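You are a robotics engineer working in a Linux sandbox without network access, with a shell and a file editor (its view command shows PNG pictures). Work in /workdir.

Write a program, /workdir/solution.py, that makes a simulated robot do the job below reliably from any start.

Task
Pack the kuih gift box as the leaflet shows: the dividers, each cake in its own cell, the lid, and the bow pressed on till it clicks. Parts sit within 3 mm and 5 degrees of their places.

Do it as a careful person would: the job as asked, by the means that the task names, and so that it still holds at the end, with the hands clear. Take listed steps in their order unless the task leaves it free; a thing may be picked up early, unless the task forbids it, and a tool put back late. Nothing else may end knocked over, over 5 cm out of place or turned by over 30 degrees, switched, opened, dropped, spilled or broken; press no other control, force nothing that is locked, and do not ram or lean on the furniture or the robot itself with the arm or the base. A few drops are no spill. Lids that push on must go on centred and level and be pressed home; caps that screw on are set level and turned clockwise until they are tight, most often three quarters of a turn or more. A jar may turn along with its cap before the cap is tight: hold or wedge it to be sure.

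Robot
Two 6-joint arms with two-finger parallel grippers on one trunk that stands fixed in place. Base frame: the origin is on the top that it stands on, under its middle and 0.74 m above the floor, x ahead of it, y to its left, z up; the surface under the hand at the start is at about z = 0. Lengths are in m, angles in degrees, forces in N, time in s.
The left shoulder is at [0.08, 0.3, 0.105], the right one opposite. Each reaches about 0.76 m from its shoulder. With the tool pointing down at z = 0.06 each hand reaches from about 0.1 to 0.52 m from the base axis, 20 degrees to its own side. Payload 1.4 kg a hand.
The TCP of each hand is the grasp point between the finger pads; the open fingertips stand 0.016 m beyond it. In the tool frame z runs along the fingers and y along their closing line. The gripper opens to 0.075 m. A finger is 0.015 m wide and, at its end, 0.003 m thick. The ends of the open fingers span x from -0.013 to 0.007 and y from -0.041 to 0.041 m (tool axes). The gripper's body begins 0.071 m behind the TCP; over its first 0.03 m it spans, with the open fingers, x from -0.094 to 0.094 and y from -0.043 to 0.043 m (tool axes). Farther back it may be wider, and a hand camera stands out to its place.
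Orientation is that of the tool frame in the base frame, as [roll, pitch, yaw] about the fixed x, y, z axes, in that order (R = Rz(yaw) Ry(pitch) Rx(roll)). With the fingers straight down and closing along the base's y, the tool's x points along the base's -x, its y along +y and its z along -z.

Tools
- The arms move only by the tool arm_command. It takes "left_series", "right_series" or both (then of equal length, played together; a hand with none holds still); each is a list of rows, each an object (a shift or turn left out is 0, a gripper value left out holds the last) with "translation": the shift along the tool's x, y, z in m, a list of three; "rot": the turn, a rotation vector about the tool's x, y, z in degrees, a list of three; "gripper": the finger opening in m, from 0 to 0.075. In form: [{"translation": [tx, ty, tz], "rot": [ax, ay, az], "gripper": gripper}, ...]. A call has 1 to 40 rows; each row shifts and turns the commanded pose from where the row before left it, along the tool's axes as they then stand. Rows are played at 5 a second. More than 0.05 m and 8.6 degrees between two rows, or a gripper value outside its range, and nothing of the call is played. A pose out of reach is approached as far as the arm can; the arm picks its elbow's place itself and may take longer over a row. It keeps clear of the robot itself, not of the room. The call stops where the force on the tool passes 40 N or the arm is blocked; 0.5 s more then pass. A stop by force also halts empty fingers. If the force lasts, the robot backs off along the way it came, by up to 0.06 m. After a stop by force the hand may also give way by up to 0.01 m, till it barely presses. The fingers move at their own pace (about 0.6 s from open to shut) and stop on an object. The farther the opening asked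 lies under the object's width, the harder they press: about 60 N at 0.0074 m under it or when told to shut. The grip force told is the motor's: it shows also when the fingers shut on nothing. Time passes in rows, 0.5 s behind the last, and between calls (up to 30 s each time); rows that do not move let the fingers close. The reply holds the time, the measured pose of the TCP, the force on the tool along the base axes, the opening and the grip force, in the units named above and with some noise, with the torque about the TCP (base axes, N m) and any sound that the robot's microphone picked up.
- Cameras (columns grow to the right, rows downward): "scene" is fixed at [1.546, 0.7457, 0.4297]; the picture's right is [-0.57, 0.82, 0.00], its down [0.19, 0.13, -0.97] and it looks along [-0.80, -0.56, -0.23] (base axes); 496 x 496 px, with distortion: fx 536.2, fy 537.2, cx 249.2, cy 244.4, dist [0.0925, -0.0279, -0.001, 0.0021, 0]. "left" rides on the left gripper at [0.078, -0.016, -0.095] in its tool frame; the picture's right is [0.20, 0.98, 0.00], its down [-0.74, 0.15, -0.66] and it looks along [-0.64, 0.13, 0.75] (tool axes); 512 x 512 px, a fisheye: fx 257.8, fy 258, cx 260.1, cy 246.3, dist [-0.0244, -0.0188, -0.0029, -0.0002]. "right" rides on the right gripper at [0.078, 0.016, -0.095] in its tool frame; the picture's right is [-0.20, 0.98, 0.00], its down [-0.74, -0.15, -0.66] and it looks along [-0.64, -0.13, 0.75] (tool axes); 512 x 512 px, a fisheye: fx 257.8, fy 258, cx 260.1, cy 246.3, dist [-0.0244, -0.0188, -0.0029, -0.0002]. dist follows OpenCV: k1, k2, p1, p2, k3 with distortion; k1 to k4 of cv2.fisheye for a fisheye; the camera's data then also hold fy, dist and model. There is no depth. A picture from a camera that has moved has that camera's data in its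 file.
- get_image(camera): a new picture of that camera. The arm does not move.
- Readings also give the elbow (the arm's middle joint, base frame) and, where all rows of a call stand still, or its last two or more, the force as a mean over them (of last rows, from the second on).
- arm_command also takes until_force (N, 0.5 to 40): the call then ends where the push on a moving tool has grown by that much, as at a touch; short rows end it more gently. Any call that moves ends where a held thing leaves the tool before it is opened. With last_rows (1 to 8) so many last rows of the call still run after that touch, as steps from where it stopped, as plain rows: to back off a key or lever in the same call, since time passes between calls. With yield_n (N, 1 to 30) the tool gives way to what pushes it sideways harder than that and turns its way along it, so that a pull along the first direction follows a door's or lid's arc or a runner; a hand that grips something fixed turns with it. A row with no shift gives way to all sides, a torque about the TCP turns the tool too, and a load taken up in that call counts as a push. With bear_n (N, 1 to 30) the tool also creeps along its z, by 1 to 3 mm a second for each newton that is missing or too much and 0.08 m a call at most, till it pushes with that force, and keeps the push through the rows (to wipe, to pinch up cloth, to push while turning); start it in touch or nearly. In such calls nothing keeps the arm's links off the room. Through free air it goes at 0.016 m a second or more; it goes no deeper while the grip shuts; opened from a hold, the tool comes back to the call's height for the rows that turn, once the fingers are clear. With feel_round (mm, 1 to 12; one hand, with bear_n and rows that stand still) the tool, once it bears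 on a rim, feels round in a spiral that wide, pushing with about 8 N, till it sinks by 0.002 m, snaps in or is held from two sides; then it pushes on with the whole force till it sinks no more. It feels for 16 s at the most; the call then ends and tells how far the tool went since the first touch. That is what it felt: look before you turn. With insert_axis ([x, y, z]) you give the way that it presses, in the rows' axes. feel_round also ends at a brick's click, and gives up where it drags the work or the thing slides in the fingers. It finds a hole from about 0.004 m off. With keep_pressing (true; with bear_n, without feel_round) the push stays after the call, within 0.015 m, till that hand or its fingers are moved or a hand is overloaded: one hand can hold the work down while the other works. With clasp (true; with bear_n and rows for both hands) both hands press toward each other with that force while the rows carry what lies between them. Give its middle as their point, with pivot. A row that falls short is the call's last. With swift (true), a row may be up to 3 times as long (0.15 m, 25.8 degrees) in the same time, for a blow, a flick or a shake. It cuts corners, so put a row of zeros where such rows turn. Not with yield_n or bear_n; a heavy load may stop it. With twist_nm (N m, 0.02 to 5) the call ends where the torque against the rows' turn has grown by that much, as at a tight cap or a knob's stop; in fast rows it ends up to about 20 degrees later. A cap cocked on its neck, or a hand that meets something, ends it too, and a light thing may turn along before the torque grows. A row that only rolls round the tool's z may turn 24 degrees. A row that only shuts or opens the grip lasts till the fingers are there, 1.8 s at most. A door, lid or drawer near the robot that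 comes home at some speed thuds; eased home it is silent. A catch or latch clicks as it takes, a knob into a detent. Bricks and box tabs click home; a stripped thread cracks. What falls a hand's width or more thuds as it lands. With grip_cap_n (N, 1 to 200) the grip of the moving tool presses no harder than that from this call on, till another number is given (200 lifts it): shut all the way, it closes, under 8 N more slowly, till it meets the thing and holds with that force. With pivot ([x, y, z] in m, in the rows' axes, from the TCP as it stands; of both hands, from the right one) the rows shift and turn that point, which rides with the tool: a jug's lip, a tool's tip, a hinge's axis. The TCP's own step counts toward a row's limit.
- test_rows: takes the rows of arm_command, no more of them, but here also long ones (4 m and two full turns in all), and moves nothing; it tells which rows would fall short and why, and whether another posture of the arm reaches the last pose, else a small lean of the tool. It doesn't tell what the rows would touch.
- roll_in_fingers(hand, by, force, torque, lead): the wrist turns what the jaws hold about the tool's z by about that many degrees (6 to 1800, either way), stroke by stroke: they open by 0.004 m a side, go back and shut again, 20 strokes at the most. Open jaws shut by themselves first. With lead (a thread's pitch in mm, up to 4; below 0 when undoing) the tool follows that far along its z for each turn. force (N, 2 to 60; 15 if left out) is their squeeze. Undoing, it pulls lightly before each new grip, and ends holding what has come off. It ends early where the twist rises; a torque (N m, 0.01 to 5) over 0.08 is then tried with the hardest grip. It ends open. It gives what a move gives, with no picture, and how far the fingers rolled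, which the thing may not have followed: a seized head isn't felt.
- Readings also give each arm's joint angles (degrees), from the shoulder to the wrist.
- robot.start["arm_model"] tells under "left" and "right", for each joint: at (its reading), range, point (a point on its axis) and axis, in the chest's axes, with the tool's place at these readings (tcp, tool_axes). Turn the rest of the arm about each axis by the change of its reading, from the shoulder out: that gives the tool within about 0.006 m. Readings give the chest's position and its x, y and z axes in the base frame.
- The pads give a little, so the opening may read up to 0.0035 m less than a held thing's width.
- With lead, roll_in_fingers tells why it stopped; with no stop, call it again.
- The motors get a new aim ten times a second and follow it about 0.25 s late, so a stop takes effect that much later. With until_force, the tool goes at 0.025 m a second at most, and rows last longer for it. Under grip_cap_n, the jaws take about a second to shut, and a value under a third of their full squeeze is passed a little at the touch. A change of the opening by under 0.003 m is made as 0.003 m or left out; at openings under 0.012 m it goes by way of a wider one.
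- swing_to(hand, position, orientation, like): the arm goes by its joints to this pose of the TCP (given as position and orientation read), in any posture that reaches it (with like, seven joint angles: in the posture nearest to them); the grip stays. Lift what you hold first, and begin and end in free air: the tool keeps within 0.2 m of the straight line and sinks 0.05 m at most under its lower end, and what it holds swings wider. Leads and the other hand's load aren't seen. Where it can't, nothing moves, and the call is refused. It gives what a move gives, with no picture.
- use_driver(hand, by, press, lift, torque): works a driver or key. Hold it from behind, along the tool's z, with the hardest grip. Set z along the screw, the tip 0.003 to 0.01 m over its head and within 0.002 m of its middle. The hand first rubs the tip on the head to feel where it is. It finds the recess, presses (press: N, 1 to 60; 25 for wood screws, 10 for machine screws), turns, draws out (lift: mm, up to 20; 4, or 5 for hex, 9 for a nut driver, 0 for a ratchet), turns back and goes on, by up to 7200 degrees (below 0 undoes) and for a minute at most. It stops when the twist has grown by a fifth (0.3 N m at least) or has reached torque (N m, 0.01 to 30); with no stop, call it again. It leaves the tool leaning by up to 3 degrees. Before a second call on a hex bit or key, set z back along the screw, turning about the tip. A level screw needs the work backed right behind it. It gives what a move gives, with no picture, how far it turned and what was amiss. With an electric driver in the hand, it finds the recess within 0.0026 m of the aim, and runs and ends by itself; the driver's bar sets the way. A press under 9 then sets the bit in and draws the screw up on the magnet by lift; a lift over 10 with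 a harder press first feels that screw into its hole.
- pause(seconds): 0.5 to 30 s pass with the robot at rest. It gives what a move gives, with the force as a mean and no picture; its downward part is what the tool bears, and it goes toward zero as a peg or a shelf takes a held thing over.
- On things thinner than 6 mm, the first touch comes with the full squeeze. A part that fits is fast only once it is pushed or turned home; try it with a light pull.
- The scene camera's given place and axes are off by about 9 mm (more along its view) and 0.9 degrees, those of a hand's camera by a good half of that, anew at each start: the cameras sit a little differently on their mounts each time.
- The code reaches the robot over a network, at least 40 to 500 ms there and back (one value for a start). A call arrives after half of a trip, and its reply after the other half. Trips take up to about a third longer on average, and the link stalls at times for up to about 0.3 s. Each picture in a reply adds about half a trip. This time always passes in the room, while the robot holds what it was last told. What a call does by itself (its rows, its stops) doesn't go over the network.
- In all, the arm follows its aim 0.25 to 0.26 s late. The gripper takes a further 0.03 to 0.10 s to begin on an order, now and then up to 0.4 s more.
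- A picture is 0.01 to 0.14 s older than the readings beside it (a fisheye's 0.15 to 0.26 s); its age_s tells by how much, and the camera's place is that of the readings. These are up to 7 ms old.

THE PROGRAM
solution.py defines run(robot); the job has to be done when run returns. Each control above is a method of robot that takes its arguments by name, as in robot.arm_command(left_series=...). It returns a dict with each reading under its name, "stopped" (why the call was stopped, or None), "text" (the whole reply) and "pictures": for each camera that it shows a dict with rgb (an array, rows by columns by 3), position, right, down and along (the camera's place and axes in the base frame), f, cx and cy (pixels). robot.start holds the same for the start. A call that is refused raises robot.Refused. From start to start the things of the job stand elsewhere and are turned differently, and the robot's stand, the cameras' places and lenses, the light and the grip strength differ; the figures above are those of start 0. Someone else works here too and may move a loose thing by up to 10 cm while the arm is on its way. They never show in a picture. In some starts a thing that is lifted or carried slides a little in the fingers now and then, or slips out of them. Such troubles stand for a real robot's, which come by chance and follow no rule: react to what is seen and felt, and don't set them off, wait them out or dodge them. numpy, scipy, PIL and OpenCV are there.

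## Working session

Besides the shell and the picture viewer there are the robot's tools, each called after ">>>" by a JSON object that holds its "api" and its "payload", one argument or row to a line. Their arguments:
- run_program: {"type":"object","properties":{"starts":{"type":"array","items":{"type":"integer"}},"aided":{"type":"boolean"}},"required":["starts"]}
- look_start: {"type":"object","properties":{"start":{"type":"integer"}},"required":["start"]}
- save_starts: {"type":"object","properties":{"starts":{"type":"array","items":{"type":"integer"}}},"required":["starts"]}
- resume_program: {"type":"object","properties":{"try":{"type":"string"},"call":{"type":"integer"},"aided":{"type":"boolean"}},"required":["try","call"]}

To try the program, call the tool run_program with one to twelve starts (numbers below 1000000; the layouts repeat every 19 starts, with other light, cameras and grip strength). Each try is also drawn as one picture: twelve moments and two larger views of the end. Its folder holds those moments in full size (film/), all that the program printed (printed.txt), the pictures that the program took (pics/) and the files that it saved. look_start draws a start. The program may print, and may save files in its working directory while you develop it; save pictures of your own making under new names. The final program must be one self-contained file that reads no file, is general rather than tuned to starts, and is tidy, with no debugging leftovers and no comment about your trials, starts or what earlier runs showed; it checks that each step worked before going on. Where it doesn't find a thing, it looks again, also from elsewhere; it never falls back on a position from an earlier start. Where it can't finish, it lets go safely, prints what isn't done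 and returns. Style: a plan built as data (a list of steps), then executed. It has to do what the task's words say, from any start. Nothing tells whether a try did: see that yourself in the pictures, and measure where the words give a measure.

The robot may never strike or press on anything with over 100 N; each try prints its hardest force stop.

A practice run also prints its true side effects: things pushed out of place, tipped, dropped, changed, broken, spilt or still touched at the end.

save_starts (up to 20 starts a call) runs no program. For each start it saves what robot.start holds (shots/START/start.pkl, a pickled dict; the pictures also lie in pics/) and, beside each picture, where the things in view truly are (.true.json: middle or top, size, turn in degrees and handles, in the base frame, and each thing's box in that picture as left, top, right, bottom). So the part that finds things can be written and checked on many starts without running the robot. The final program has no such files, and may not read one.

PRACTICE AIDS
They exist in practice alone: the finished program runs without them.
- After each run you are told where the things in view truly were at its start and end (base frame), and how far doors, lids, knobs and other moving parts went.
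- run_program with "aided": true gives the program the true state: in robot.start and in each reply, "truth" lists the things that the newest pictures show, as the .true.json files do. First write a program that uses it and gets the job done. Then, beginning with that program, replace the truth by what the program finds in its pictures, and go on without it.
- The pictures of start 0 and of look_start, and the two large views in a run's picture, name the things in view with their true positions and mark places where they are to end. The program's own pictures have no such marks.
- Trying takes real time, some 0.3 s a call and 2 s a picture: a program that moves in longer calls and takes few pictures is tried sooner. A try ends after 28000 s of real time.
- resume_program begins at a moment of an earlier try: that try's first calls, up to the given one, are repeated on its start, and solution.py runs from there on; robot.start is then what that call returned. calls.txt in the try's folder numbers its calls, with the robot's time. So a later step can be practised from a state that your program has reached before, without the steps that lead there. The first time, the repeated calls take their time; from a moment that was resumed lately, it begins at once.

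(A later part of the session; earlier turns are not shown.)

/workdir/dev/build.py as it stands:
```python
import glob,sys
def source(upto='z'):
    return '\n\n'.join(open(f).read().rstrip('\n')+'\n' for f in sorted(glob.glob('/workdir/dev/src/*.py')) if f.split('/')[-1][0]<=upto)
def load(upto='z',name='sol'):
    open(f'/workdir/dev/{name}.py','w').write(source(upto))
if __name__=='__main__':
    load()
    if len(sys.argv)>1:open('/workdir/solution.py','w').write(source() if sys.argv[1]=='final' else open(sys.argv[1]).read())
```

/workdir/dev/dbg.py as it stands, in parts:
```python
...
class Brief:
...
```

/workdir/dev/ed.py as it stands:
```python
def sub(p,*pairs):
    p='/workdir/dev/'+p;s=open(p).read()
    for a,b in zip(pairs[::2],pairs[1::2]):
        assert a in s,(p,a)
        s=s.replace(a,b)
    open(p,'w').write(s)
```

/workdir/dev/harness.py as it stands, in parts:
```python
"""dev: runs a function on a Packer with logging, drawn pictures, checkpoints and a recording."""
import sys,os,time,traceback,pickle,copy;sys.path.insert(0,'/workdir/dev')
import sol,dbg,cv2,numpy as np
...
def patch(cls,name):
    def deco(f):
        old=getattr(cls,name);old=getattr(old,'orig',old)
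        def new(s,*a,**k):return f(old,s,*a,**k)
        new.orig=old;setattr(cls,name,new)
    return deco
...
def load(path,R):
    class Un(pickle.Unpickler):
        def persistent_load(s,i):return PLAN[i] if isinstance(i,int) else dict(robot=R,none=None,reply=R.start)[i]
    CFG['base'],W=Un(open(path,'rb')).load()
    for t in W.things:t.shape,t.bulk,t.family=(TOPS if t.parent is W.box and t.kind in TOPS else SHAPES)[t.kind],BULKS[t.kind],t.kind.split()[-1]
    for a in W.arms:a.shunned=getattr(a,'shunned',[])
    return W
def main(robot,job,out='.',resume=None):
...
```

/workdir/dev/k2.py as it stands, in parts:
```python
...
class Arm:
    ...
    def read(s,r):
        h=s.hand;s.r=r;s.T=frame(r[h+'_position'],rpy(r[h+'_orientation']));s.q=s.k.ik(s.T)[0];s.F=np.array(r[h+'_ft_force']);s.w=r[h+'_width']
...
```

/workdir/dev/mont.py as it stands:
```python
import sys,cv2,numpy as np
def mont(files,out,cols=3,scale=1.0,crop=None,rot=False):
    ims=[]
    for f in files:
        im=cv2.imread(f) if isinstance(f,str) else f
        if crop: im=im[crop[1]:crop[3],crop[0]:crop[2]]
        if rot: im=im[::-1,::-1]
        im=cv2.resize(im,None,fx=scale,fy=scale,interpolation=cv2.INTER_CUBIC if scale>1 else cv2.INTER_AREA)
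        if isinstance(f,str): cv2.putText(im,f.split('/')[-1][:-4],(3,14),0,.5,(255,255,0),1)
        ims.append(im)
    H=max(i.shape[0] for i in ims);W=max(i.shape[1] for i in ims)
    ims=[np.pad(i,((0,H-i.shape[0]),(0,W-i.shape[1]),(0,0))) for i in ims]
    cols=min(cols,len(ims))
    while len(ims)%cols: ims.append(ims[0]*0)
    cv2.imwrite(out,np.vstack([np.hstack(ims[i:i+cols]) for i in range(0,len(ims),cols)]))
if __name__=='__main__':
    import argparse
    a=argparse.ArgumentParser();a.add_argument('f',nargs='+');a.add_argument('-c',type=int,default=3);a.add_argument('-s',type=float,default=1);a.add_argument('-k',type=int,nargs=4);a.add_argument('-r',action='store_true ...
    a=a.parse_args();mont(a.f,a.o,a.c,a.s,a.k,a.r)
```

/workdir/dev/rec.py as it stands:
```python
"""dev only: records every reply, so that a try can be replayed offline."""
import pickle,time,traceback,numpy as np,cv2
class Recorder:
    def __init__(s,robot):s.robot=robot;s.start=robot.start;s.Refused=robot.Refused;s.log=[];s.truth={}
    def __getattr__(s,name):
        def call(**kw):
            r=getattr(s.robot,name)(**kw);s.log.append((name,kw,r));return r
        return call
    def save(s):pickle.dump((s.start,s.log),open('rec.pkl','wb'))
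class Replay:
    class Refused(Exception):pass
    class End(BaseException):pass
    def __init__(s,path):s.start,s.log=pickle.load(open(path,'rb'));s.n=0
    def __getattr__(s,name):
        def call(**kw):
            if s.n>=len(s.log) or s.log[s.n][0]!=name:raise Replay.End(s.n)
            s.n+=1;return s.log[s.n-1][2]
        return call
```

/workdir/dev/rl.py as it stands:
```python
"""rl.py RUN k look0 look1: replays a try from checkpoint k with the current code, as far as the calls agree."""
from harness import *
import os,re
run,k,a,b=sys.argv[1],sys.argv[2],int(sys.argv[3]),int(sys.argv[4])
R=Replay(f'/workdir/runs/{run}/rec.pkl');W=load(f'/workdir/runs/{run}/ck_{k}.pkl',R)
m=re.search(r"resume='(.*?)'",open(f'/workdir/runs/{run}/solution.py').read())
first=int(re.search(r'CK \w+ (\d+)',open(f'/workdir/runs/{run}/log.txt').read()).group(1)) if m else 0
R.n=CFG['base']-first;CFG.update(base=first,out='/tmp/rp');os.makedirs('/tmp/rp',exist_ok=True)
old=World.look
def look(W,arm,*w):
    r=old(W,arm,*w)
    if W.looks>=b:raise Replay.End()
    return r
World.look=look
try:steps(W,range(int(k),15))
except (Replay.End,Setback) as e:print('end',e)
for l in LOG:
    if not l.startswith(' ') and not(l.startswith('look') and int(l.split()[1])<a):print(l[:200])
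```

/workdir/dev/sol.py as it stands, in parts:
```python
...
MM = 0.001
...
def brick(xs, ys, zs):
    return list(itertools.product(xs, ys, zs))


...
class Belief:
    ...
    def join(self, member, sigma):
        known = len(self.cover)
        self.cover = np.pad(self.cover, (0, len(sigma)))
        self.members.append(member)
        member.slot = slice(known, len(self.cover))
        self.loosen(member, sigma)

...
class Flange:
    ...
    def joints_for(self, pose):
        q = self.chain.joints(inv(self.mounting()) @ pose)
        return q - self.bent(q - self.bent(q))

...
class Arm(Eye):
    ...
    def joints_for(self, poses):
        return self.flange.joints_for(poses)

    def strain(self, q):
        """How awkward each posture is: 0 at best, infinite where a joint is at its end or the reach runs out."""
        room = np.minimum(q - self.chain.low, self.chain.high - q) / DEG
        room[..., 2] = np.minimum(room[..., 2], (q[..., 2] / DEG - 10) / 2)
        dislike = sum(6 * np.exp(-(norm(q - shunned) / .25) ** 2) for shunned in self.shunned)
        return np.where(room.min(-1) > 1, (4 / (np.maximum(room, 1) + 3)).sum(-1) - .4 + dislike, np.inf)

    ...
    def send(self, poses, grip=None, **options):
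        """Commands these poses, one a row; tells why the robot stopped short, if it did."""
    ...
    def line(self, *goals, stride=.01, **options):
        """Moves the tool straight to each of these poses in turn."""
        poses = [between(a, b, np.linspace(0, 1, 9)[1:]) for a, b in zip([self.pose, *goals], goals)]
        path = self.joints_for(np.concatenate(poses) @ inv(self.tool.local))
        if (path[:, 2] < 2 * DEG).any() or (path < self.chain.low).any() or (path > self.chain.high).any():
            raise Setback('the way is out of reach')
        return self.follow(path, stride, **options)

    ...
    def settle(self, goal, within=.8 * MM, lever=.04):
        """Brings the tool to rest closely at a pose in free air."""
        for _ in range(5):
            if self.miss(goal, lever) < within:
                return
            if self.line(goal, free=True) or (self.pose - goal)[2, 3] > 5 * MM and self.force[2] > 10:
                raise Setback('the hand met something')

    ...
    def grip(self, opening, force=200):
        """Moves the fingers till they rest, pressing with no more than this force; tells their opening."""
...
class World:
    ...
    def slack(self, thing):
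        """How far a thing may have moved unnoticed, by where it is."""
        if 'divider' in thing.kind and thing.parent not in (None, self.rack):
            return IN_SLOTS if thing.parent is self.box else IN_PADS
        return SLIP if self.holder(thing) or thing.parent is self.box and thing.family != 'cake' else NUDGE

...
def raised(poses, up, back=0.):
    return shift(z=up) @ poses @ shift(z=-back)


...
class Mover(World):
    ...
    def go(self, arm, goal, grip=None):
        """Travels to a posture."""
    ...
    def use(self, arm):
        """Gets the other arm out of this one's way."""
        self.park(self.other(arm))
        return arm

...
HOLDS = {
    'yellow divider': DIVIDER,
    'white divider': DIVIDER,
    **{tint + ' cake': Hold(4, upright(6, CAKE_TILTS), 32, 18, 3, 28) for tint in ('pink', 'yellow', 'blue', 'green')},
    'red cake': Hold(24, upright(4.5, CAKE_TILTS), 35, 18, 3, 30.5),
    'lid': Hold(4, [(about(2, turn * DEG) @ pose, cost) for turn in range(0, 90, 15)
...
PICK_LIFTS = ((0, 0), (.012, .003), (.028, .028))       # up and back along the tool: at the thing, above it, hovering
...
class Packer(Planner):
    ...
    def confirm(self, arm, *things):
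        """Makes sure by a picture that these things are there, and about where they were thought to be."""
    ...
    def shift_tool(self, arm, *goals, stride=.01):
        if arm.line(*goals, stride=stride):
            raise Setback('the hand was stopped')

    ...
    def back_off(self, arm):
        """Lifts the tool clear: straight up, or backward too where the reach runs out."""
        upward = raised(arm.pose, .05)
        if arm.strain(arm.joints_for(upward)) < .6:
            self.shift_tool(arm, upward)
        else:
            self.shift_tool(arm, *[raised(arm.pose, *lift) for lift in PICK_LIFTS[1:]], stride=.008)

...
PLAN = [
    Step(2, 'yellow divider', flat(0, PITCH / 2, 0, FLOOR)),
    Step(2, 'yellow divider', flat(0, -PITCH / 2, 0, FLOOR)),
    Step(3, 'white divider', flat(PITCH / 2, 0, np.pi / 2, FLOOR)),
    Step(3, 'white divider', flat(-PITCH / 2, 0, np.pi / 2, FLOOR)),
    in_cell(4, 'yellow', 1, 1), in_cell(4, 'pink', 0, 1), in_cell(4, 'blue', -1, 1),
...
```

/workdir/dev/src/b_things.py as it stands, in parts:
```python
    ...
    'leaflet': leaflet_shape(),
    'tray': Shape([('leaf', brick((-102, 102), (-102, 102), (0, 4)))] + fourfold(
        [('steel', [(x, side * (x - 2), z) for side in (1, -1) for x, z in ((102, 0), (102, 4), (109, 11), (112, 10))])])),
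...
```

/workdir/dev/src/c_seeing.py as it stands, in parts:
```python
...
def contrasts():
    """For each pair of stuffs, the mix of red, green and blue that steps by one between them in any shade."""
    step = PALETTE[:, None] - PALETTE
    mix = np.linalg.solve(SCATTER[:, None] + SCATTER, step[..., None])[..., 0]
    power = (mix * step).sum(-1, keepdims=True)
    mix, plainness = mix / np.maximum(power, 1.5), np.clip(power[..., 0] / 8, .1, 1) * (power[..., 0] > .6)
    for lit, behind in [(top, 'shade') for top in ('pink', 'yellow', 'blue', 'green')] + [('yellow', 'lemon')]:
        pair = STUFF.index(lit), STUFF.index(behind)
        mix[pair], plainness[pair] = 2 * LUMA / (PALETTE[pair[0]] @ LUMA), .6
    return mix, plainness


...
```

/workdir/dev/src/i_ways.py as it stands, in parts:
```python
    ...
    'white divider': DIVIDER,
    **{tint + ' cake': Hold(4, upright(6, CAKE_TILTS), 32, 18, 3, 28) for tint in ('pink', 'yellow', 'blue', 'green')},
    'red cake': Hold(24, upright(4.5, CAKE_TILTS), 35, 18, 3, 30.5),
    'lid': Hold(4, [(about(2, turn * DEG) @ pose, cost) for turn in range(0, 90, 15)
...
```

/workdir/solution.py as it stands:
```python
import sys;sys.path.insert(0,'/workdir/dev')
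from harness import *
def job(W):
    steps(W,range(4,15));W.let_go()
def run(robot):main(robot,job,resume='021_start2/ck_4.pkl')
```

```bash
cd /workdir; grep -v '^look' runs/026_start2/log.txt | sed 's/ miss.*//; s/lag \[[^]]*\]//' | cut -c1-150 | sed -n 1,125p
```

```text
CK 4 128
STAND 9 None 0s
WAY yellow cake right 1.7 tilt 20 at [ 3.9 -0.  21.5]
  129 t217 r 10 p [ 545.5 -420.5   80.9]  F [-0.7  0.4  0.1] w49.9 g0.0  
  131 t220 r 7 p [ 552.5 -419.9   39.9]  F [-1.7  0.4  0.6] w49.9 g0.0  
  133 t222 r 4 p [ 553.2 -418.2   25.5]  F [ 2.8 -0.9  1.1] w49.9 g0.0  
  134 t224 r 2 p [ 553.7 -418.3   22.5]  F [ 0.6 -0.4  0.3] w29.5 g2.3  
  135 t226 r 7 p [ 552.9 -418.3   69.5]  F [-3.4  0.5 -1.2] w29.3 g2.1  
  137 t228 l 4 p [256.6 336.9 325.9]  F [-0.8 -0.5 -3.9] w15.0 g0.0  
  138 t230 r 20 p [ 533.8 -400.4   90.9]  F [-0.4  0.3  0.1] w28.1 g0.0 stopped in row 3 (right hand): the held thing left the tool; the commanded pos
SETBACK the arm was stopped on its way
  139 t231 r 2 p [ 533.8 -400.4   91. ]  F [ 0.5 -0.2  0. ] w28.1 g0.1  
  140 t233 r 7 p [ 529.9 -406.8  102.8]  F [-0.2 -0.2 -0.8] w28.1 g0.2  
WAY yellow cake right 2.6 tilt 20 at [-0.  -3.9 21.5]
  142 t237 r 14 p [ 543.  -396.6   75.6]  F [-0.6 -0.2 -0.5] w49.9 g0.1  
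  144 t240 r 7 p [ 547.3 -403.1   41.5]  F [-2.1  0.8 -1.4] w49.9 g0.0  
  146 t243 r 4 p [ 547.1 -405.8   27.1]  F [ 5.6 -0.6  1.5] w49.9 g0.1  
  147 t244 r 3 p [ 547.2 -405.9   27.1]  F [ 1.3 -0.1 -0. ] w49.9 g0.2  
  148 t245 r 3 p [ 545.9 -406.5   24.2]  F [ 5.2 -0.4  0.5] w49.9 g0.0  
  149 t248 r 2 p [ 545.9 -406.7   24.2]  F [ 2.6 -0.   0.4] w28.5 g2.6  
  150 t250 r 9 p [ 543.1 -397.4   76.9]  F [-2.3  0.1 -2.1] w28.5 g2.5  
  152 t256 r 23 p [ 231.1 -276.7   77.6]  F [ 2.2 -0.5  1.9] w28.5 g2.2  
  154 t258 r 2 p [ 229.5 -277.3   67. ]  F [2.5 1.  2.4] w28.5 g2.3  
  156 t261 r 7 p [ 230.8 -277.8   31.6]  F [ 0.  -0.5 -0.1] w28.5 g2.8  
  157 t262 r 3 p [ 230.2 -277.5   29.7]  F [ 0.9 -0.   1.5] w28.5 g2.3  
  158 t263 r 1 p [ 229.9 -277.5   25.9]  F [0.4 0.6 1.3] w28.6 g2.6  
  159 t265 r 2 p [ 230.2 -277.5   25.5]  F [-0.2 -0.   0.8] w39.6 g0.0  
  160 t267 r 8 p [ 229.5 -278.1   75.7]  F [-1.8 -1.3 -3.7] w39.6 g0.2  
SITS yellow cake True [-0.2  1.2  0.1] 0.1 0.1
CK 5 161
WAY pink cake right 1.1 tilt 20 at [ 3.9 -0.  21.5]
  162 t271 r 11 p [ 466.  -372.9   80.5]  F [-4.6  1.5 -1.3] w49.6 g0.1  
  164 t274 r 7 p [ 471.7 -372.4   41.5]  F [-0.7 -0.3  0.4] w49.6 g0.1  
  166 t276 r 4 p [ 473.3 -369.9   27.7]  F [ 0.1 -0.1  1.6] w49.6 g0.0  
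  167 t277 r 3 p [ 473.2 -369.6   25.6]  F [-2.5  0.6  0.7] w49.6 g0.0  
  168 t279 r 2 p [ 473.6 -369.6   24.1]  F [ 0.6 -0.2  0.3] w28.3 g2.9  
  169 t281 r 8 p [ 472.7 -367.8   72.6]  F [-0.3 -0.5 -1.6] w28.3 g3.1  
  171 t285 r 13 p [ 277.5 -315.1   76.3]  F [ 2.7 -0.7  0.6] w28.3 g2.6  
  173 t287 r 2 p [ 276.3 -315.5   65.5]  F [-0.8  1.4  0.7] w28.3 g2.9  
  175 t291 r 7 p [ 276.8 -315.9   30.2]  F [ 1.2 -0.6 -0.6] w28.3 g2.9  
  176 t292 r 3 p [ 277.  -315.9   28.7]  F [-0.6  0.2  0.5] w28.3 g2.5  
  177 t293 r 3 p [ 277.4 -315.7   28.5]  F [ 0.9  0.4 -0.9] w28.3 g2.6  
  178 t294 r 1 p [ 277.8 -315.1   25.7]  F [ 0.8 -0.3  2.4] w28.3 g3.2  
  179 t295 r 2 p [ 278.5 -315.3   24.6]  F [ 0.3 -0.5  1.1] w40.4 g0.1  
  180 t298 r 8 p [ 276.9 -314.1   74.3]  F [-0.3  0.5 -1.8] w40.4 g0.2  
SITS pink cake True [0.7 0.  0.2] 0.1 0.0
CK 6 181
WAY blue cake right 1.9 tilt 28 at [ 4.6 -0.  21.6]
  182 t302 r 13 p [ 555.8 -484.4   81.5]  F [-6.4  3.4 -1.8] w50.3 g0.1  
  184 t305 r 7 p [ 567.5 -484.7   42.4]  F [ 0.7 -1.2 -0.4] w50.3 g0.1  
  186 t307 r 4 p [ 568.1 -481.9   26.4]  F [ 1.2 -1.   1.7] w50.3 g0.1  
  187 t308 r 3 p [ 567.  -482.5   24.2]  F [-5.6  2.4 -1.2] w50.3 g0.0  
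  188 t309 r 3 p [ 568.3 -482.    24.6]  F [-0.8  0.8 -0.2] w50.3 g0.0  
  189 t310 r 3 p [ 567.2 -483.3   25.3]  F [-4.6  2.4 -1. ] w50.3 g0.1  
  190 t313 r 2 p [ 567.  -484.    24.6]  F [-0.2  0.2 -0. ] w29.0 g2.6  
  191 t315 r 7 p [ 565.4 -484.    73.5]  F [-4.1  1.7 -1.7] w29.0 g2.6  
  193 t319 r 16 p [ 324.4 -347.9   76.8]  F [ 3.1 -0.7  0.6] w28.8 g2.3  
  195 t322 r 2 p [ 323.5 -348.    64.9]  F [0.8 0.4 1.6] w29.0 g3.1  
  197 t325 r 7 p [ 322.8 -348.3   29.1]  F [-0.2 -0.8  0.3] w29.0 g2.6  
  198 t327 r 3 p [ 322.8 -348.1   28.2]  F [ 0.9 -0.1  0.5] w29.0 g2.3  
  199 t328 r 3 p [ 323.6 -347.7   28.6]  F [ 1.5 -0.1 -0.3] w29.0 g2.4  
  200 t329 r 1 p [ 324.2 -348.8   25.9]  F [ 0.7 -0.1  3.7] w28.8 g2.1  
  201 t330 r 2 p [ 324.6 -348.6   26. ]  F [-0.8 -0.4  1.3] w39.8 g0.1  
  202 t332 r 8 p [ 324.1 -348.8   75.5]  F [ 0.2 -0.6 -0.8] w39.8 g0.0  
SITS blue cake True [-0.8  0.4  0.3] 0.1 -0.3
CK 7 203
WAY red cake right 1.4 tilt 20 at [ 3.8  1.  20. ]
  204 t336 r 10 p [ 495.2 -492.8   79.7]  F [-6.   3.1 -1.9] w52.8 g0.0  
  206 t339 r 7 p [ 503.9 -496.9   39.8]  F [ 1.1 -0.4  1.2] w52.8 g0.0  
  208 t341 r 4 p [ 505.1 -497.8   25.8]  F [ 1.5 -0.5  1.2] w52.8 g0.1  
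  209 t342 r 3 p [ 505.4 -497.6   25.1]  F [ 0.4 -0.   0.6] w52.8 g0.0  
  210 t344 r 3 p [ 504.8 -496.3   22.9]  F [-1.4  0.1 -0.6] w52.8 g0.1  
  211 t346 r 2 p [ 504.2 -495.7   22.1]  F [-3.5  1.6 -0.4] w31.5 g2.0  
  212 t348 r 8 p [ 503.4 -495.    70. ]  F [-2.5  1.1 -2.3] w31.5 g2.4  
  214 t353 r 17 p [ 317.1 -265.6   73.5]  F [2.  0.1 1.2] w31.5 g1.7  
  216 t355 r 2 p [ 315.8 -265.6   65.1]  F [-0.7  0.4  2.7] w31.3 g1.4  
  218 t358 r 7 p [ 314.7 -266.1   29.6]  F [ 0.2 -0.2  0.4] w31.3 g1.8  
  219 t359 r 3 p [ 315.8 -266.1   27.5]  F [ 0.1 -0.1  2.1] w31.3 g2.0  
  220 t360 r 1 p [ 315.2 -266.1   24.3]  F [-5.2 -1.4  1. ] w30.4 g10.9  
  221 t361 r 2 p [ 315.2 -265.9   23.3]  F [1.  0.2 1.6] w42.6 g0.0  
  222 t363 r 8 p [ 314.6 -266.2   72.9]  F [-0.8 -1.  -1.7] w42.6 g0.1  
SITS red cake True [0.  0.1 0.2] 0.1 30.1
CK 8 223
WAY green cake right 1.1 tilt 20 at [ 3.9 -0.  21.5]
  224 t367 r 10 p [ 509.2 -377.5   78.4]  F [-5.3  1.7 -2.1] w49.6 g0.0  
  226 t370 r 7 p [ 516.6 -379.3   41.1]  F [0.3 0.2 1.4] w49.6 g0.1  
  228 t372 r 4 p [ 518.  -379.3   25.9]  F [-0.  -0.5  1.4] w49.6 g0.0  
  229 t373 r 3 p [ 518.1 -377.7   25.1]  F [ 2.5 -0.8  0.6] w49.6 g0.0  
  230 t375 r 2 p [ 517.8 -377.8   24.7]  F [ 0.4 -0.3  0.1] w31.0 g2.6  
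  231 t376 r 2 p [ 517.8 -377.8   24.7]  F [0.1 0.1 0.2] w31.0 g2.9  
  232 t379 r 8 p [ 514.7 -377.1   63.7]  F [-0.3 -0.3  0.1] w27.3 g4.5 stopped in row 7 (right hand): the held thing left the tool; the commanded pose
SETBACK the hand was stopped
  233 t380 r 2 p [ 514.7 -377.    63.8]  F [-0.   0.1 -0.2] w27.3 g4.1  
  234 t382 r 7 p [ 513.1 -376.2  112.2]  F [-11.3   1.3  -4.9] w27.3 g4.5  
WAY green cake right 0.7 tilt 20 at [ 4.2  0.  20.9]
  235 t386 r 17 p [ 268.6 -225.3   77.4]  F [2.4 0.2 0.8] w27.3 g3.9  
SETBACK the green cake is not seen
  237 t388 r 2 p [ 268.1 -225.4   77.1]  F [ 1.3 -0.1  0.4] w27.3 g4.1  
WAY green cake right 0.7 tilt 20 at [ 4.2  0.  20.9]
  238 t389 r 3 p [ 267.  -225.3   75.2]  F [-1.1 -1.  -0.4] w27.3 g3.8  
SETBACK the green cake is not seen
  240 t391 r 2 p [ 267.1 -225.1   75.3]  F [-0.3 -0.3 -0.2] w27.3 g3.9  
WAY green cake right 0.7 tilt 20 at [ 4.2  0.  20.9]
  241 t392 r 3 p [ 268.3 -224.1   75.9]  F [-0.1  0.6 -1.7] w27.3 g3.8  
SETBACK the green cake is not seen
  243 t394 r 2 p [ 268.2 -224.    75.8]  F [-0.2  0.1 -0.9] w27.3 g4.4  
WAY green cake right 0.7 tilt 20 at [ 4.2  0.  20.9]
  244 t395 r 3 p [ 269.3 -224.5   76.8]  F [ 0.4  0.8 -1.6] w27.3 g4.4  
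SETBACK the green cake is not seen
  246 t397 r 2 p [ 269.2 -224.5   76.9]  F [-0.3  0.6 -1.2] w27.3 g4.3  
WAY green cake right 0.7 tilt 20 at [ 4.2  0.  20.9]
  247 t398 r 3 p [ 268.9 -224.5   77.6]  F [1.7 0.8 0.7] w27.3 g4.2  
SETBACK the green cake is not seen
  249 t400 r 2 p [ 268.9 -224.7   77.7]  F [0.8 0.3 0.3] w27.3 g3.8  
WAY green cake right 0.7 tilt 20 at [ 4.2  0.  20.9]
  250 t401 r 3 p [ 267.7 -224.4   76.2]  F [-1.1 -0.2  0.1] w27.3 g3.6  
SETBACK the green cake is not seen
SETBACK too many setbacks
```

```bash
cd /workdir; for r in 022 023 024 025; do echo == $r; grep -v '^look' runs/${r}_start2/log.txt | sed 's/ miss.*//; s/lag \[[^]]*\]//' | awk '{ if ($0 ~ /g0\.[0-9] *$/) next; print }' | cut -c1-140 | head -24; done; grep -n "left the tool" -r runs/02*/log.txt | cut -c1-400 | head -3
```

```text
== 022
CK 4 128
STAND 9 None 0s
WAY yellow cake right 1.7 tilt 20 at [ 3.9 -0.  21.5]
  134 t224 r 2 p [ 553.5 -419.    24.5]  F [-0.8 -0.2  0.4] w31.5 g2.7  
  135 t225 r 2 p [ 553.5 -419.    24.4]  F [ 2.4 -0.9  1.5] w31.5 g2.9  
  136 t227 r 7 p [ 551.9 -418.6   71.1]  F [-3.1  0.8 -1.4] w31.5 g3.1  
  139 t234 r 20 p [ 231.9 -278.6   76.7]  F [ 1.5 -1.1  0.5] w31.5 g2.9  
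  141 t236 r 2 p [ 230.4 -277.8   64.1]  F [-3.8  1.8 -1.2] w31.5 g2.3  
  143 t239 r 8 p [ 229.9 -277.1   30.1]  F [-0.5 -1.   1.2] w31.5 g2.9  
  144 t240 r 3 p [ 230.8 -276.8   28.9]  F [2.  0.1 1.7] w31.5 g3.6  
  145 t242 r 3 p [ 229.9 -278.1   28.1]  F [ 0.3  0.9 -1. ] w31.5 g2.4  
  146 t243 r 3 p [ 229.7 -278.1   28.3]  F [-0.6 -1.2 -1.9] w31.5 g2.1  
  147 t244 r 3 p [ 230.1 -277.6   29.1]  F [ 1.4 -0.3 -0.3] w31.5 g2.6  
  148 t246 r 1 p [ 230.9 -277.5   25.6]  F [-1.6 -0.4  1.1] w27.8 g3.4 stopped in row 1 (right hand): the held thing left the tool; the comm
SETBACK the hand was stopped
  149 t247 r 2 p [ 231.  -277.5   25.7]  F [ 0.1  0.  -0.7] w27.8 g3.2  
  150 t249 r 8 p [ 230.6 -277.6   75.5]  F [-0.3  0.2 -0.4] w27.8 g3.4  
WAY yellow cake right 1.1 tilt 20 at [ 5.  -0.1 20.2]
  151 t250 r 17 p [ 221.8 -278.1   75.3]  F [ 0.5 -0.5 -0.4] w27.8 g3.3  
  153 t253 r 11 p [ 221.6 -277.5   74.9]  F [ 0.3 -0.9 -0.5] w27.8 g3.9  
  155 t256 r 36 p [ 221.7 -277.7   74.9]  F [-0.3 -0.9 -0.2] w27.8 g3.6  
SETBACK the yellow cake is caught on its way down
  156 t257 r 2 p [ 221.7 -277.7   74.9]  F [ 0.4 -0.6 -0.2] w27.8 g3.4  
WAY yellow cake right 1.1 tilt 20 at [ 5.2 -0.2 20.2]
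== 023
== 024
== 025
CK 4 128
STAND 9 None 0s
WAY yellow cake right 1.7 tilt 20 at [ 3.9 -0.  21.5]
  134 t225 r 2 p [ 553.7 -417.8   24.1]  F [-2.8  0.5 -0.1] w28.6 g2.2 stopped in row 2 (right hand): the held thing left the tool; the comm
  135 t227 r 7 p [ 552.8 -416.7   71.1]  F [-6.8  1.3 -2.4] w28.6 g2.6  
  138 t234 r 20 p [ 231.1 -277.5   76.3]  F [2.3 0.2 1.2] w28.6 g2.8  
  140 t236 r 2 p [ 230.8 -276.9   65.6]  F [0.  1.3 0.7] w28.6 g1.7  
  142 t239 r 7 p [ 230.1 -277.7   30.9]  F [-0.3 -0.1  0. ] w28.6 g2.7  
  143 t240 r 3 p [ 230.3 -277.5   27.7]  F [ 0.2 -1.1  0.7] w28.6 g2.2  
  144 t241 r 1 p [ 231.  -277.2   25.4]  F [-0.1  2.6  3. ] w28.8 g2.3  
SITS yellow cake False [ 0.3 -2.   2.3] 0.2 -0.2
SETBACK the yellow cake does not sit right
SITS yellow cake False [ 0.1 -2.1  2.2] 0.6 -0.5
WAY yellow cake None
STAND 9 None 1s
WAY yellow cake None
SETBACK there is no way to take the yellow cake to its place
SITS yellow cake False [ 0.3 -1.1  2.9] 0.9 -0.1
WAY yellow cake None
STAND 9 None 1s
WAY yellow cake None
SETBACK there is no way to take the yellow cake to its place
SITS yellow cake False [-1.  -2.   2.3] 3.3 -0.0
WAY yellow cake None
runs/022_start2/log.txt:23:  148 t246 r 1 p [ 230.9 -277.5   25.6] lag [-0.7 -0.3 -1.9] F [-1.6 -0.4  1.1] w27.8 g3.4 stopped in row 1 (right hand): the held thing left the tool; the commanded pose is now the measured one stopped in row 1 (right hand): the held thing left the tool; the commanded pose is now the measured one miss [0.5 0.4 0.5] 0.2
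runs/025_start2/log.txt:9:  134 t225 r 2 p [ 553.7 -417.8   24.1] lag [ 0.4  1.3 -2.2] F [-2.8  0.5 -0.1] w28.6 g2.2 stopped in row 2 (right hand): the held thing left the tool; the commanded pose is now the measured one stopped in row 2 (right hand): the held thing left the tool; the commanded pose is now the measured one
runs/026_start2/log.txt:13:  138 t230 r 20 p [ 533.8 -400.4   90.9] lag [-302.1  124.5  -17.4] F [-0.4  0.3  0.1] w28.1 g0.0 stopped in row 3 (right hand): the held thing left the tool; the commanded pose is now the measured one stopped in row 3 (right hand): the held thing left the tool; the commanded pose is now the measured one miss [ 302.6 -123.5   17.8] 38.6grep: runs/023_start2/log.txt: No such file or directory
grep: runs/024_start2/log.txt: No such file or directory
```

```bash
cd /workdir/dev; ls ../runs/026_start2 | grep -v '^L' | tr '\n' ' '; cat > /tmp/x.py <<'E'
import sys;sys.path.insert(0,'/workdir/dev')
from harness import *
def job(W):
    arm=W.arms[1]
    for step,shut,caps in ((PLAN[4],0,(2,2,2.5,3,3.5,4,4.5,5,4,3,2)),(PLAN[5],26,(2,4.5,4.5,4.5)),(PLAN[6],26,(4.5,4.5,4.5)),(PLAN[7],0,(2,2,2.5,3,3.5,4,4.5,5,4,3,2)),(PLAN[8],27,(4,4,4))):
        way=W.way(step);thing=way.thing;hold=HOLDS[thing.kind];grasp=way.grasp;arm=way.arm
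        W.go(W.use(arm), arm.joints_for(raised(thing.pose @ grasp, *PICK_LIFTS[-1])), grip=hold.width + hold.spare)
        W.confirm(arm, thing)
        W.shift_tool(arm, raised(thing.pose @ grasp, *PICK_LIFTS[1]))
        W.confirm(arm, thing)
        arm.settle(thing.pose @ grasp, MM * (1 + arm.strain(arm.q)))
        out=[]
        for c in caps:
            r=arm.send(arm.aim[None].repeat(2,0),grip=shut*MM,grip_cap_n=c)
            out.append('%g:%.1f/%.1f%s'%(c,arm.opening*1e3,arm.squeeze,'!' if r else ''))
        p=arm.pose
        for z in (.02,.04,.02,0,-.003):
            r=arm.line(raised(p,z))
            out.append('z%g:%.1f/%.1f%s'%(z*1e3,arm.opening*1e3,arm.squeeze,'!' if r else ''))
        print(thing.kind,shut,' '.join(out))
        arm.grip(hold.width+hold.spare);W.back_off(arm)
def run(robot):main(robot,job,resume='021_start2/ck_4.pkl')
E
python3 build.py /tmp/x.py; grep "CK 4" ../runs/021_start2/log.txt; head -3 ../runs/026_start2/calls.txt
```

```text
calls.txt ck_4.pkl ck_5.pkl ck_6.pkl ck_7.pkl ck_8.pkl ck_end.pkl film film.png log.txt pics printed.txt rec.pkl solution.py CK 4 128
1 2.4 s arm_command
2 6.1 s arm_command
3 7.4 s arm_command
```

>>> {"api": "resume_program", "payload": {
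  "try": "021",
  "call": 128
}}

```text
refused: try: one of 015_start2, 016_start2, 017_start2, 018_start2, 019_start2, 020_start2, 021_start2, 022_start2, 023_start2, 024_start2, 025_start2, 026_start2
```

>>> {"api": "resume_program", "payload": {
  "try": "021_start2",
  "call": 128
}}

```text
start 2: the program ran to its end; ended at 354 s after 98 calls; force stops 0; side effects: none; picture: runs/027_start2/film.png
truly, at the start (base frame, m): gift box middle [0.315, -0.266, 0.019], turned -40.0 degrees; yellow divider middle [0.115, -0.179, 0.017], turned -11.0 degrees; yellow divider middle [0.121, -0.148, 0.017], turned -11.0 degrees; white divider middle [0.127, -0.117, 0.017], turned -11.0 degrees; white divider middle [0.133, -0.085, 0.017], turned -11.0 degrees; yellow tapioca cake middle [0.552, -0.418, 0.018], turned -82.0 degrees; pink layer cake middle [0.473, -0.369, 0.018], turned -75.0 degrees; blue rice cake middle [0.567, -0.482, 0.018], turned -79.0 degrees; green rice cake middle [0.537, -0.354, 0.018], turned -72.0 degrees; red bean cake middle [0.503, -0.497, 0.017], turned -76.0 degrees; green rice cake middle [0.601, -0.339, 0.018], turned -80.0 degrees; blue rice cake middle [0.632, -0.467, 0.018], turned -73.0 degrees; pink layer cake middle [0.488, -0.433, 0.018], turned -77.0 degrees; yellow tapioca cake middle [0.617, -0.403, 0.018], turned -81.0 degrees; clear lid middle [0.317, 0.087, 0.016], turned 71.0 degrees; ribbon bow middle [0.456, -0.083, 0.018], turned 63.0 degrees
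truly, at the end (base frame, m): gift box middle [0.316, -0.265, 0.019], turned -40.0 degrees; yellow divider middle [0.336, -0.242, 0.017], turned -40.0 degrees; yellow divider middle [0.297, -0.289, 0.017], turned -40.0 degrees; white divider middle [0.292, -0.246, 0.017], turned 50.0 degrees; white divider middle [0.34, -0.285, 0.017], turned -130.0 degrees; yellow tapioca cake middle [0.53, -0.435, 0.018], turned -82.0 degrees; pink layer cake middle [0.473, -0.369, 0.018], turned -75.0 degrees; blue rice cake middle [0.566, -0.482, 0.018], turned -79.0 degrees; green rice cake middle [0.537, -0.353, 0.018], turned -72.0 degrees; red bean cake middle [0.502, -0.497, 0.017], turned -76.0 degrees; green rice cake middle [0.602, -0.338, 0.018], turned -80.0 degrees; blue rice cake middle [0.632, -0.467, 0.018], turned -73.0 degrees; pink layer cake middle [0.488, -0.433, 0.018], turned -77.0 degrees; yellow tapioca cake middle [0.617, -0.403, 0.018], turned -81.0 degrees; clear lid middle [0.317, 0.087, 0.016], turned 71.0 degrees; ribbon bow middle [0.456, -0.083, 0.018], turned 63.0 degrees
yellow cake 0 2:31.3/1.4 2:31.3/2.3 2.5:31.3/2.6 3:31.3/1.9 3.5:31.5/2.5 4:31.5/2.8 4.5:27.8/3.5 5:27.8/3.3 4:27.8/3.7 3:27.8/3.5 2:27.8/3.5 z20:27.8/3.1 z40:27.8/3.3 z20:27.8/3.4 z0:27.8/3.5 z-3:27.8/3.5
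pink cake 26 2:29.3/1.8 4.5:25.0/7.3! 4.5:25.0/7.1 4.5:25.0/7.7 z20:25.0/7.4 z40:25.0/7.4 z20:25.0/7.6 z0:25.0/7.8 z-3:25.0/7.4
blue cake 26 4.5:27.1/4.4 4.5:27.1/4.5 4.5:27.1/3.9 z20:27.1/4.4 z40:27.1/5.3 z20:27.1/4.0 z0:27.3/4.9 z-3:27.1/4.2
red cake 0 2:29.0/4.3 2:29.0/3.7 2.5:29.0/3.6 3:29.0/3.4 3.5:29.0/3.5 4:29.0/3.8 4.5:29.0/3.8 5:29.0/3.8 4:29.0/3.3 3:29.0/3.1 2:29.0/3.9 z20:29.0/3.3 z40:29.0/3.5 z20:29.0/3.6 z0:29.0/3.5 z-3:29.0/3.7
green cake 27 4:28.3/15.3 4:27.4/16.3! 4:27.4/3.6 z20:27.4/3.9 z40:27.4/3.7 z20:27.4/3.8 z0:27.4/4.0 z-3:27.4/3.7
real 152s cpu 6s looks 51 calls 226
```

```bash
cd /workdir; sed 's/ miss.*//; s/stopped in row.*left the tool.*/LEFT/' runs/027_start2/log.txt | cut -c1-150 | tail -22; python3 - <<'E'
import pickle
s,log=pickle.load(open('/workdir/runs/027_start2/rec.pkl','rb'))
for n,kw,r in log:
    if n=='arm_command' and r['right_grip_force']>10:print(kw['right_series'][0].get('gripper'),kw.get('grip_cap_n'),r['text'][:900],'\n')
E
```

```text
  206 t323 r 5 p [ 504.3 -495.5   41.4] lag [ 1.  -0.5  1.5] F [-1.3  0.6  0.5] w29.0 g3.6  
  207 t325 r 5 p [ 503.3 -495.4   21.1] lag [ 0.8 -1.3 -3.1] F [ 2.7 -1.   2.6] w29.0 g3.5  
  208 t326 r 1 p [ 503.4 -495.3   20.7] lag [ 0.8 -1.3 -5.7] F [ 1.1 -0.5  3.3] w29.0 g3.7  
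  209 t327 r 2 p [ 503.2 -496.3   21. ] lag [ 1.6  0.9 -6. ] F [-0.7  0.3  2.1] w52.9 g0.1  
  210 t329 r 8 p [ 500.3 -496.2   69.4] lag [2.8 0.3 4.4] F [-7.9  3.2 -3.6] w52.9 g0.1  
WAY green cake right 1.1 tilt 20 at [ 3.9 -0.  21.5]
  211 t332 r 11 p [ 527.2 -358.    78.6] lag [1.3 0.8 3.2] F [ 2.3 -0.7  0.3] w49.9 g0.0  
look 50 right gc:93/156/2784/114  
  213 t335 r 7 p [ 537.4 -354.8   39.9] lag [ 0.2  2.  -3. ] F [0.1 0.5 0.3] w49.9 g0.0  
look 51 right gc:94/146/4238/116  
  215 t337 r 4 p [ 538.9 -353.1   25.6] lag [-0.5  0.2 -3.4] F [-0.5 -0.1  1.7] w49.9 g0.0  
  216 t339 r 3 p [ 538.6 -353.6   24.9] lag [-0.5 -0.7 -2.5] F [1.6 0.4 0.7] w49.9 g0.2  
  217 t341 r 2 p [ 538.1 -353.    22.3] lag [ 0.  -1.3 -0. ] F [-1.1  0.3 -0.2] w28.3 g15.3  
  218 t342 r 2 p [ 537.8 -354.    22.9] lag [ 0.3 -0.3 -0.6] F [ 0.1 -0.1 -0.1] w27.4 g16.3 LEFT
  219 t343 r 2 p [ 537.7 -354.    22.8] lag [ 0.  -0.5  0.1] F [ 1.5 -0.2 -0.1] w27.4 g3.6  
  220 t344 r 5 p [ 536.9 -353.3   41.2] lag [ 0.8 -1.3  4.8] F [10.7 -1.   0.5] w27.4 g3.9  
  221 t346 r 5 p [ 536.7 -353.6   60.2] lag [ 0.9 -0.7  5.9] F [-1.6  1.4 -1.8] w27.4 g3.7  
  222 t348 r 5 p [ 538.2 -354.8   42.4] lag [-0.4 -1.   0.7] F [-7.2  1.5 -1.3] w27.4 g3.8  
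  223 t349 r 5 p [ 537.8 -354.8   22.1] lag [-0.3  1.2 -2.6] F [-4.1  1.9  0.4] w27.4 g4.0  
  224 t350 r 1 p [ 538.  -354.3   22. ] lag [-0.3  0.7 -4.3] F [ 2.2 -0.9  2.3] w27.4 g3.7  
  225 t352 r 2 p [ 538.3 -354.3   22.1] lag [-0.5  1.5 -4.4] F [-0.1  0.2  1.1] w50.5 g0.0  
  226 t354 r 8 p [ 538.1 -354.    70.3] lag [0.1 0.7 4.6] F [-0.3 -0.9 -1.7] w50.5 g0.2  
0.027 4 time: 340.8
left_position: [0.2582, 0.3358, 0.3197]
left_orientation: [-179.9, 44.8, -169.3]
left_ft_force: [-0.4, 0.7, -0.2]
left_mean force: [0.13, -0.27, -0.18]
left_torque: [0.04, -0.05, 0.02]
left_width: 0.015
left_grip_force: 0.0
left_joint angles: [-10.0, -29.0, 0.0, 85.5, 78.6, 90.3, 0.4]
left_elbow: [-0.0461, 0.281, 0.336]
right_position: [0.5334, -0.3536, 0.0232]
right_orientation: [-179.3, 20.2, -162.3]
right_ft_force: [-0.9, -0.2, 0.7]
right_mean force: [-1.11, 0.35, -0.17]
right_torque: [-0.03, 0.0, 0.0]
right_width: 0.0283
right_grip_force: 15.3
right_joint angles: [-7.1, 39.8, 0.0, 74.0, 47.5, 82.3, -23.4]
right_elbow: [0.2471, -0.323, 0.3078]
right joints allow a turn about the tool's z of: [140.0, -90.0]
chest position: [-0.0001, 0.0, 0.105]
chest axes: [[1.0, 0.0, 0.0], [0.0, 1.0, 0.0], [0.0, 0.0, 1.0]] 

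0.027 4 time: 341.7
left_position: [0.2582, 0.3359, 0.3197]
left_orientation: [-179.9, 44.8, -169.3]
left_ft_force: [-0.5, 0.5, -0.4]
left_mean force: [-0.21, 0.08, -0.17]
left_torque: [0.01, -0.04, 0.03]
left_width: 0.015
left_grip_force: 0.0
left_joint angles: [-10.1, -29.0, 0.0, 85.5, 78.6, 90.3, 0.4]
left_elbow: [-0.0461, 0.281, 0.336]
right_position: [0.5331, -0.3546, 0.0238]
right_orientation: [-179.3, 20.0, -162.3]
right_ft_force: [1.6, -0.2, 0.8]
right_mean force: [0.14, -0.13, -0.13]
right_torque: [-0.04, 0.07, 0.02]
right_width: 0.0274
right_grip_force: 16.3
right_joint angles: [-7.2, 39.9, 0.0, 73.6, 48.0, 82.3, -23.4]
right_elbow: [0.2481, -0.3241, 0.308]
right joints allow a turn about the tool's z of: [140.0, -90.0]
chest position: [-0.0001, 0.0, 0.105]
chest axes: [[1.0, 0.0, 0.0], [0.0, 1.0, 0.0], [0.0, 0.0, 1.0]]
stopped in row 2 (right hand): the held thing left the tool; the c 
```

```bash
cd /workdir; grep '^look' runs/026_start2/log.txt | tail -12 | cut -c1-160; cd dev; ls ../runs/026_start2/L* | tail -10 | head -5
```

```text
look 66 right rc:80/122/2795/113  inhand [   2.7   -0.1   18.1 -173.3  -22.9   30.2]
look 67 right rc:63/128/2705/113 box:82/1220/12106/114  inhand [   2.6   -0.    18.5 -173.3  -22.8   30.4]
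look 68 right rc:68/130/2698/113 box:84/1205/12331/118  inhand [   2.6    0.    18.7 -173.3  -22.7   30.5]
look 69 right rc:67/170/2234/115 box:78/1190/11478/116  
look 70 right gc:92/80/2893/114  
look 71 right gc:96/102/4152/116  
look 72 right gc:9/178/3300/45 box:73/550/15025/132 MISSED gc inhand [   3.2    0.    21.1 -177.3    0.    31.1]
look 73 right gc:6/190/3417/52 box:72/550/15335/131 MISSED gc inhand [   3.2    0.    21.1 -177.3    0.    31.1]
look 74 right gc:6/188/3452/52 box:72/545/15025/133 MISSED gc inhand [   3.2    0.    21.1 -177.3    0.    31.1]
look 75 right gc:10/182/3297/45 box:75/550/14990/132 MISSED gc,yd inhand [   3.2    0.    21.1 -177.3    0.    31.1]
look 76 right gc:10/180/3308/45 box:74/530/14897/132 MISSED gc,yd inhand [   3.2    0.    21.1 -177.3    0.    31.1]
look 77 right gc:4/178/3290/45 box:76/530/15092/131 MISSED gc,yd inhand [   3.2    0.    21.1 -177.3    0.    31.1]
../runs/026_start2/L068.jpg
../runs/026_start2/L069.jpg
../runs/026_start2/L070.jpg
../runs/026_start2/L071.jpg
../runs/026_start2/L072.jpg
```

```bash
cd /workdir/dev; python3 mont.py ../runs/026_start2/L071.jpg ../runs/026_start2/L072.jpg ../runs/026_start2/L073.jpg -c 3 -s 1 -k 300 300 760 760
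```

```text
(no output)
```

View /workdir/dev/v.png

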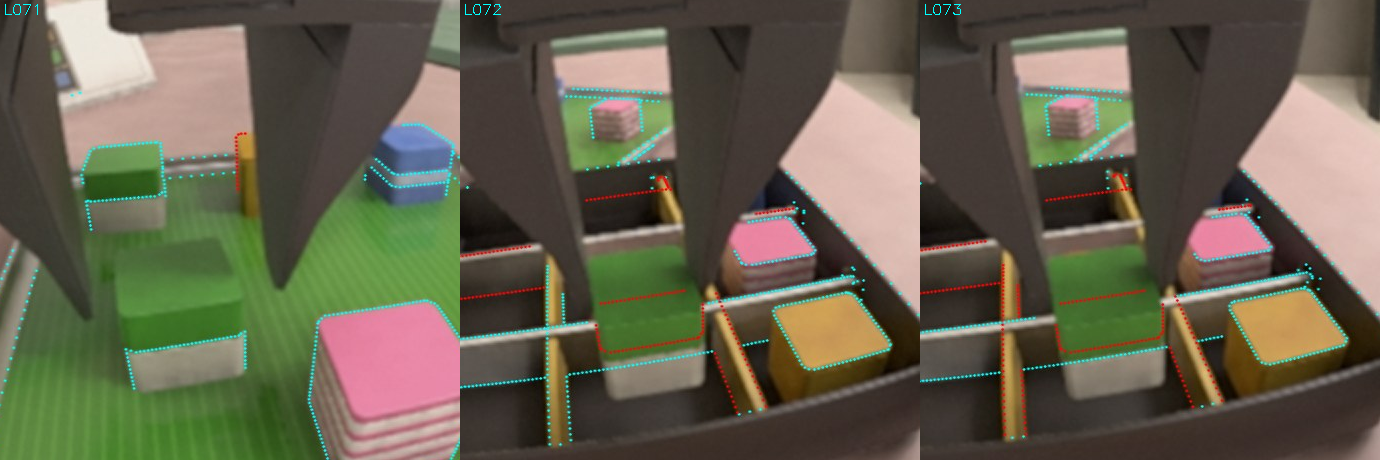

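```bash
cd /workdir/dev; cat ed.py; cat > /tmp/p.py <<'E'
import sys;sys.path.insert(0,'/workdir/dev')
from ed import sub
sub('src/c_seeing.py','(power[..., 0] > .6)','(power[..., 0] > .2)')
sub('src/b_things.py',"brick((-102, 102), (-102, 102), (0, 4)))]","brick((-102, 102), (-102, 102), (0, 3.3)))]")
sub('src/i_ways.py',"32, 18, 3, 28)","32, 18, 4.5, 27)","35, 18, 3, 30.5)","35, 18, 4.5, 28.5)")
E
python3 /tmp/p.py; python3 build.py; cat > /tmp/t.py <<'E'
import sys;sys.path.insert(0,'/workdir/dev')
from harness import *
@patch(World,'judge')
def _(f,W,arm,node,shape,others,slack):
    m=f(W,arm,node,shape,others,slack);node.latest=dbg.Brief(m)
    if node is arm.held:print(W.looks,slack[0]*1e3,m.offset/U,'share %.2f len %d agr %.2f merit %.2f'%(m.share,m.length,m.agrees,m.merit))
    return m
sys.argv=['',*'026_start2 8 70 74'.split()]
exec(open('/workdir/dev/rl.py').read())
E
python3 /tmp/t.py
```

```text
def sub(p,*pairs):
    p='/workdir/dev/'+p;s=open(p).read()
    for a,b in zip(pairs[::2],pairs[1::2]):
        assert a in s,(p,a)
        s=s.replace(a,b)
    open(p,'w').write(s)
Setback: the hand was stopped
72 1.0 [ 1.6 -0.6 -1.9  0.   0.3 -0.2] share 0.09 len 180 agr 0.43 merit 0.26
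72 7.5 [-1.1 -0.2 -4.4 -0.5  0.7  0.5] share 0.09 len 178 agr 0.45 merit 0.26
Setback: the green cake is not seen
73 1.0 [-0.1 -0.3 -0.1 -0.   0.  -0. ] share 0.02 len 172 agr 0.37 merit 0.19
73 7.5 [ 1.9 -0.9 -3.6 -0.6  1.1 -1.1] share 0.06 len 186 agr 0.53 merit 0.23
Setback: the green cake is not seen
74 1.0 [-0.2 -0.2 -0.  -0.  -0.  -0.1] share 0.02 len 168 agr 0.36 merit 0.19
74 7.5 [ 2.  -0.8 -3.5 -0.5  1.1 -1.1] share 0.06 len 188 agr 0.53 merit 0.23
end 
CK 8 223
WAY green cake right 1.1 tilt 20 at [ 3.9 -0.  21.5]
look 70 right gc:93/262/2923/114  
look 71 right gc:91/314/4208/116  
SETBACK the hand was stopped
WAY green cake right 0.7 tilt 20 at [ 4.3  0.  20.9]
look 72 right gc:9/178/3305/45 box:72/600/15000/132 MISSED gc inhand [   3.     0.    21.1 -177.3    0.    31. ]
SETBACK the green cake is not seen
WAY green cake right 0.7 tilt 20 at [ 4.3  0.  20.9]
look 73 right gc:5/186/3445/53 box:70/600/15261/130 MISSED gc inhand [   3.     0.    21.1 -177.3    0.    31. ]
SETBACK the green cake is not seen
WAY green cake right 0.7 tilt 20 at [ 4.3  0.  20.9]
look 74 right gc:6/188/3450/52 box:67/590/15047/131 MISSED gc inhand [   3.     0.    21.1 -177.3    0.    31. ]
```

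```bash
cd /workdir/dev; cat sim.py; echo -----; cat sur1.py; ls ../shots | tr '\n' ' '; ls ../runs/009_start20 | head -20 | tr '\n' ' '
```

```text
"""dev: planning without pictures, things put where they truly are."""
from off import *
import sol
LEAF={}
def layout_truth(s):
    T=[]
    for c in('scene','left','right'):
        for t in json.load(open(f'/workdir/shots/{s}/pics/000_{c}.true.json'))['things']:
            if not any(u['name']==t['name'] and norm(np.subtract(u['centre'],t['centre']))<.01 for u in T):T.append(t)
    return T
if __name__=='__main__':
    for s in range(19):print(s,len(layout_truth(s)),end='; ')
-----
from off import *
import sol,dbg,os
class Fake:
    def __init__(s,st):s.start=st
    def get_image(s,camera):return dict(pictures={camera:s.pic})
only=list(map(int,sys.argv[1:]));ims=[]
for s,L in logs():
    if only and s!=only[0]:continue
    R=Fake(start_of(s));W=World(R);A={a.side:a for a in W.arms};T=truths(L[:10]);t0=time.time();first={};ev=[]
    for i,x in enumerate(L[:10]):
        sol.DEBUG=i in only[1:] and os.environ.get('K','x')
        a=A[x['hand']];a.moved(a.chain.joints(x['T']));a.opening=x['w'];W.other(a).moved(x['other']);R.pic=x['pic']
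        v=[None];ch=W.chart
        def chart(arm):v[0]=arm.view.clear.copy();ch(arm);arm.view.clear=v[0]
        W.chart=chart;W.look(a);W.chart=ch;W.lastview=a.view
        if sol.DEBUG:print(i,dbg.tracks(W) if 'tracks' in sol.DEBUG else '');ims.append(dbg.draw(W,a,sol))
        for t in W.things:
            if t.found and t not in first:first[t]=i
            if t.missed:ev.append('M-%s@%d'%(dbg.short(t),i))
    o=[]
    for t in W.things:
        c=[u for u in T if KIND[u['name']]==t.kind];n=dbg.short(t)
        if not t.found:o.append(n+':NONE')
        elif c:
            u=min(c,key=lambda u:norm(tpose(u)[:3,3]-t.pose[:3,3]));d=norm(tpose(u)[:3,3]-t.pose[:3,3])*1e3;y=0 if t.kind in('bow','red cake') else abs(wrap(yaw_of(t.pose)/DEG-u['yaw'],90))
            if d>8 or y>4:o.append('%s@%d!%d/%d'%(n,first[t],d,y))
        elif n=='leaflet':o.append('%s@%d(%.2f %.2f %d)'%(n,first[t],*t.pose[:2,3],yaw_of(t.pose)/DEG))
    print(s,'%.0fs'%(time.time()-t0),*o,*ev)
    pickle.dump(W.bare,open(f'/tmp/bare{s}.pkl','wb'))
if ims:mont(ims,'v.png',2,.9)
0 1 10 11 12 13 14 15 16 17 18 2 3 4 5 6 7 8 9 calls.txt film film.png log.pkl pics printed.txt solution.py 
```

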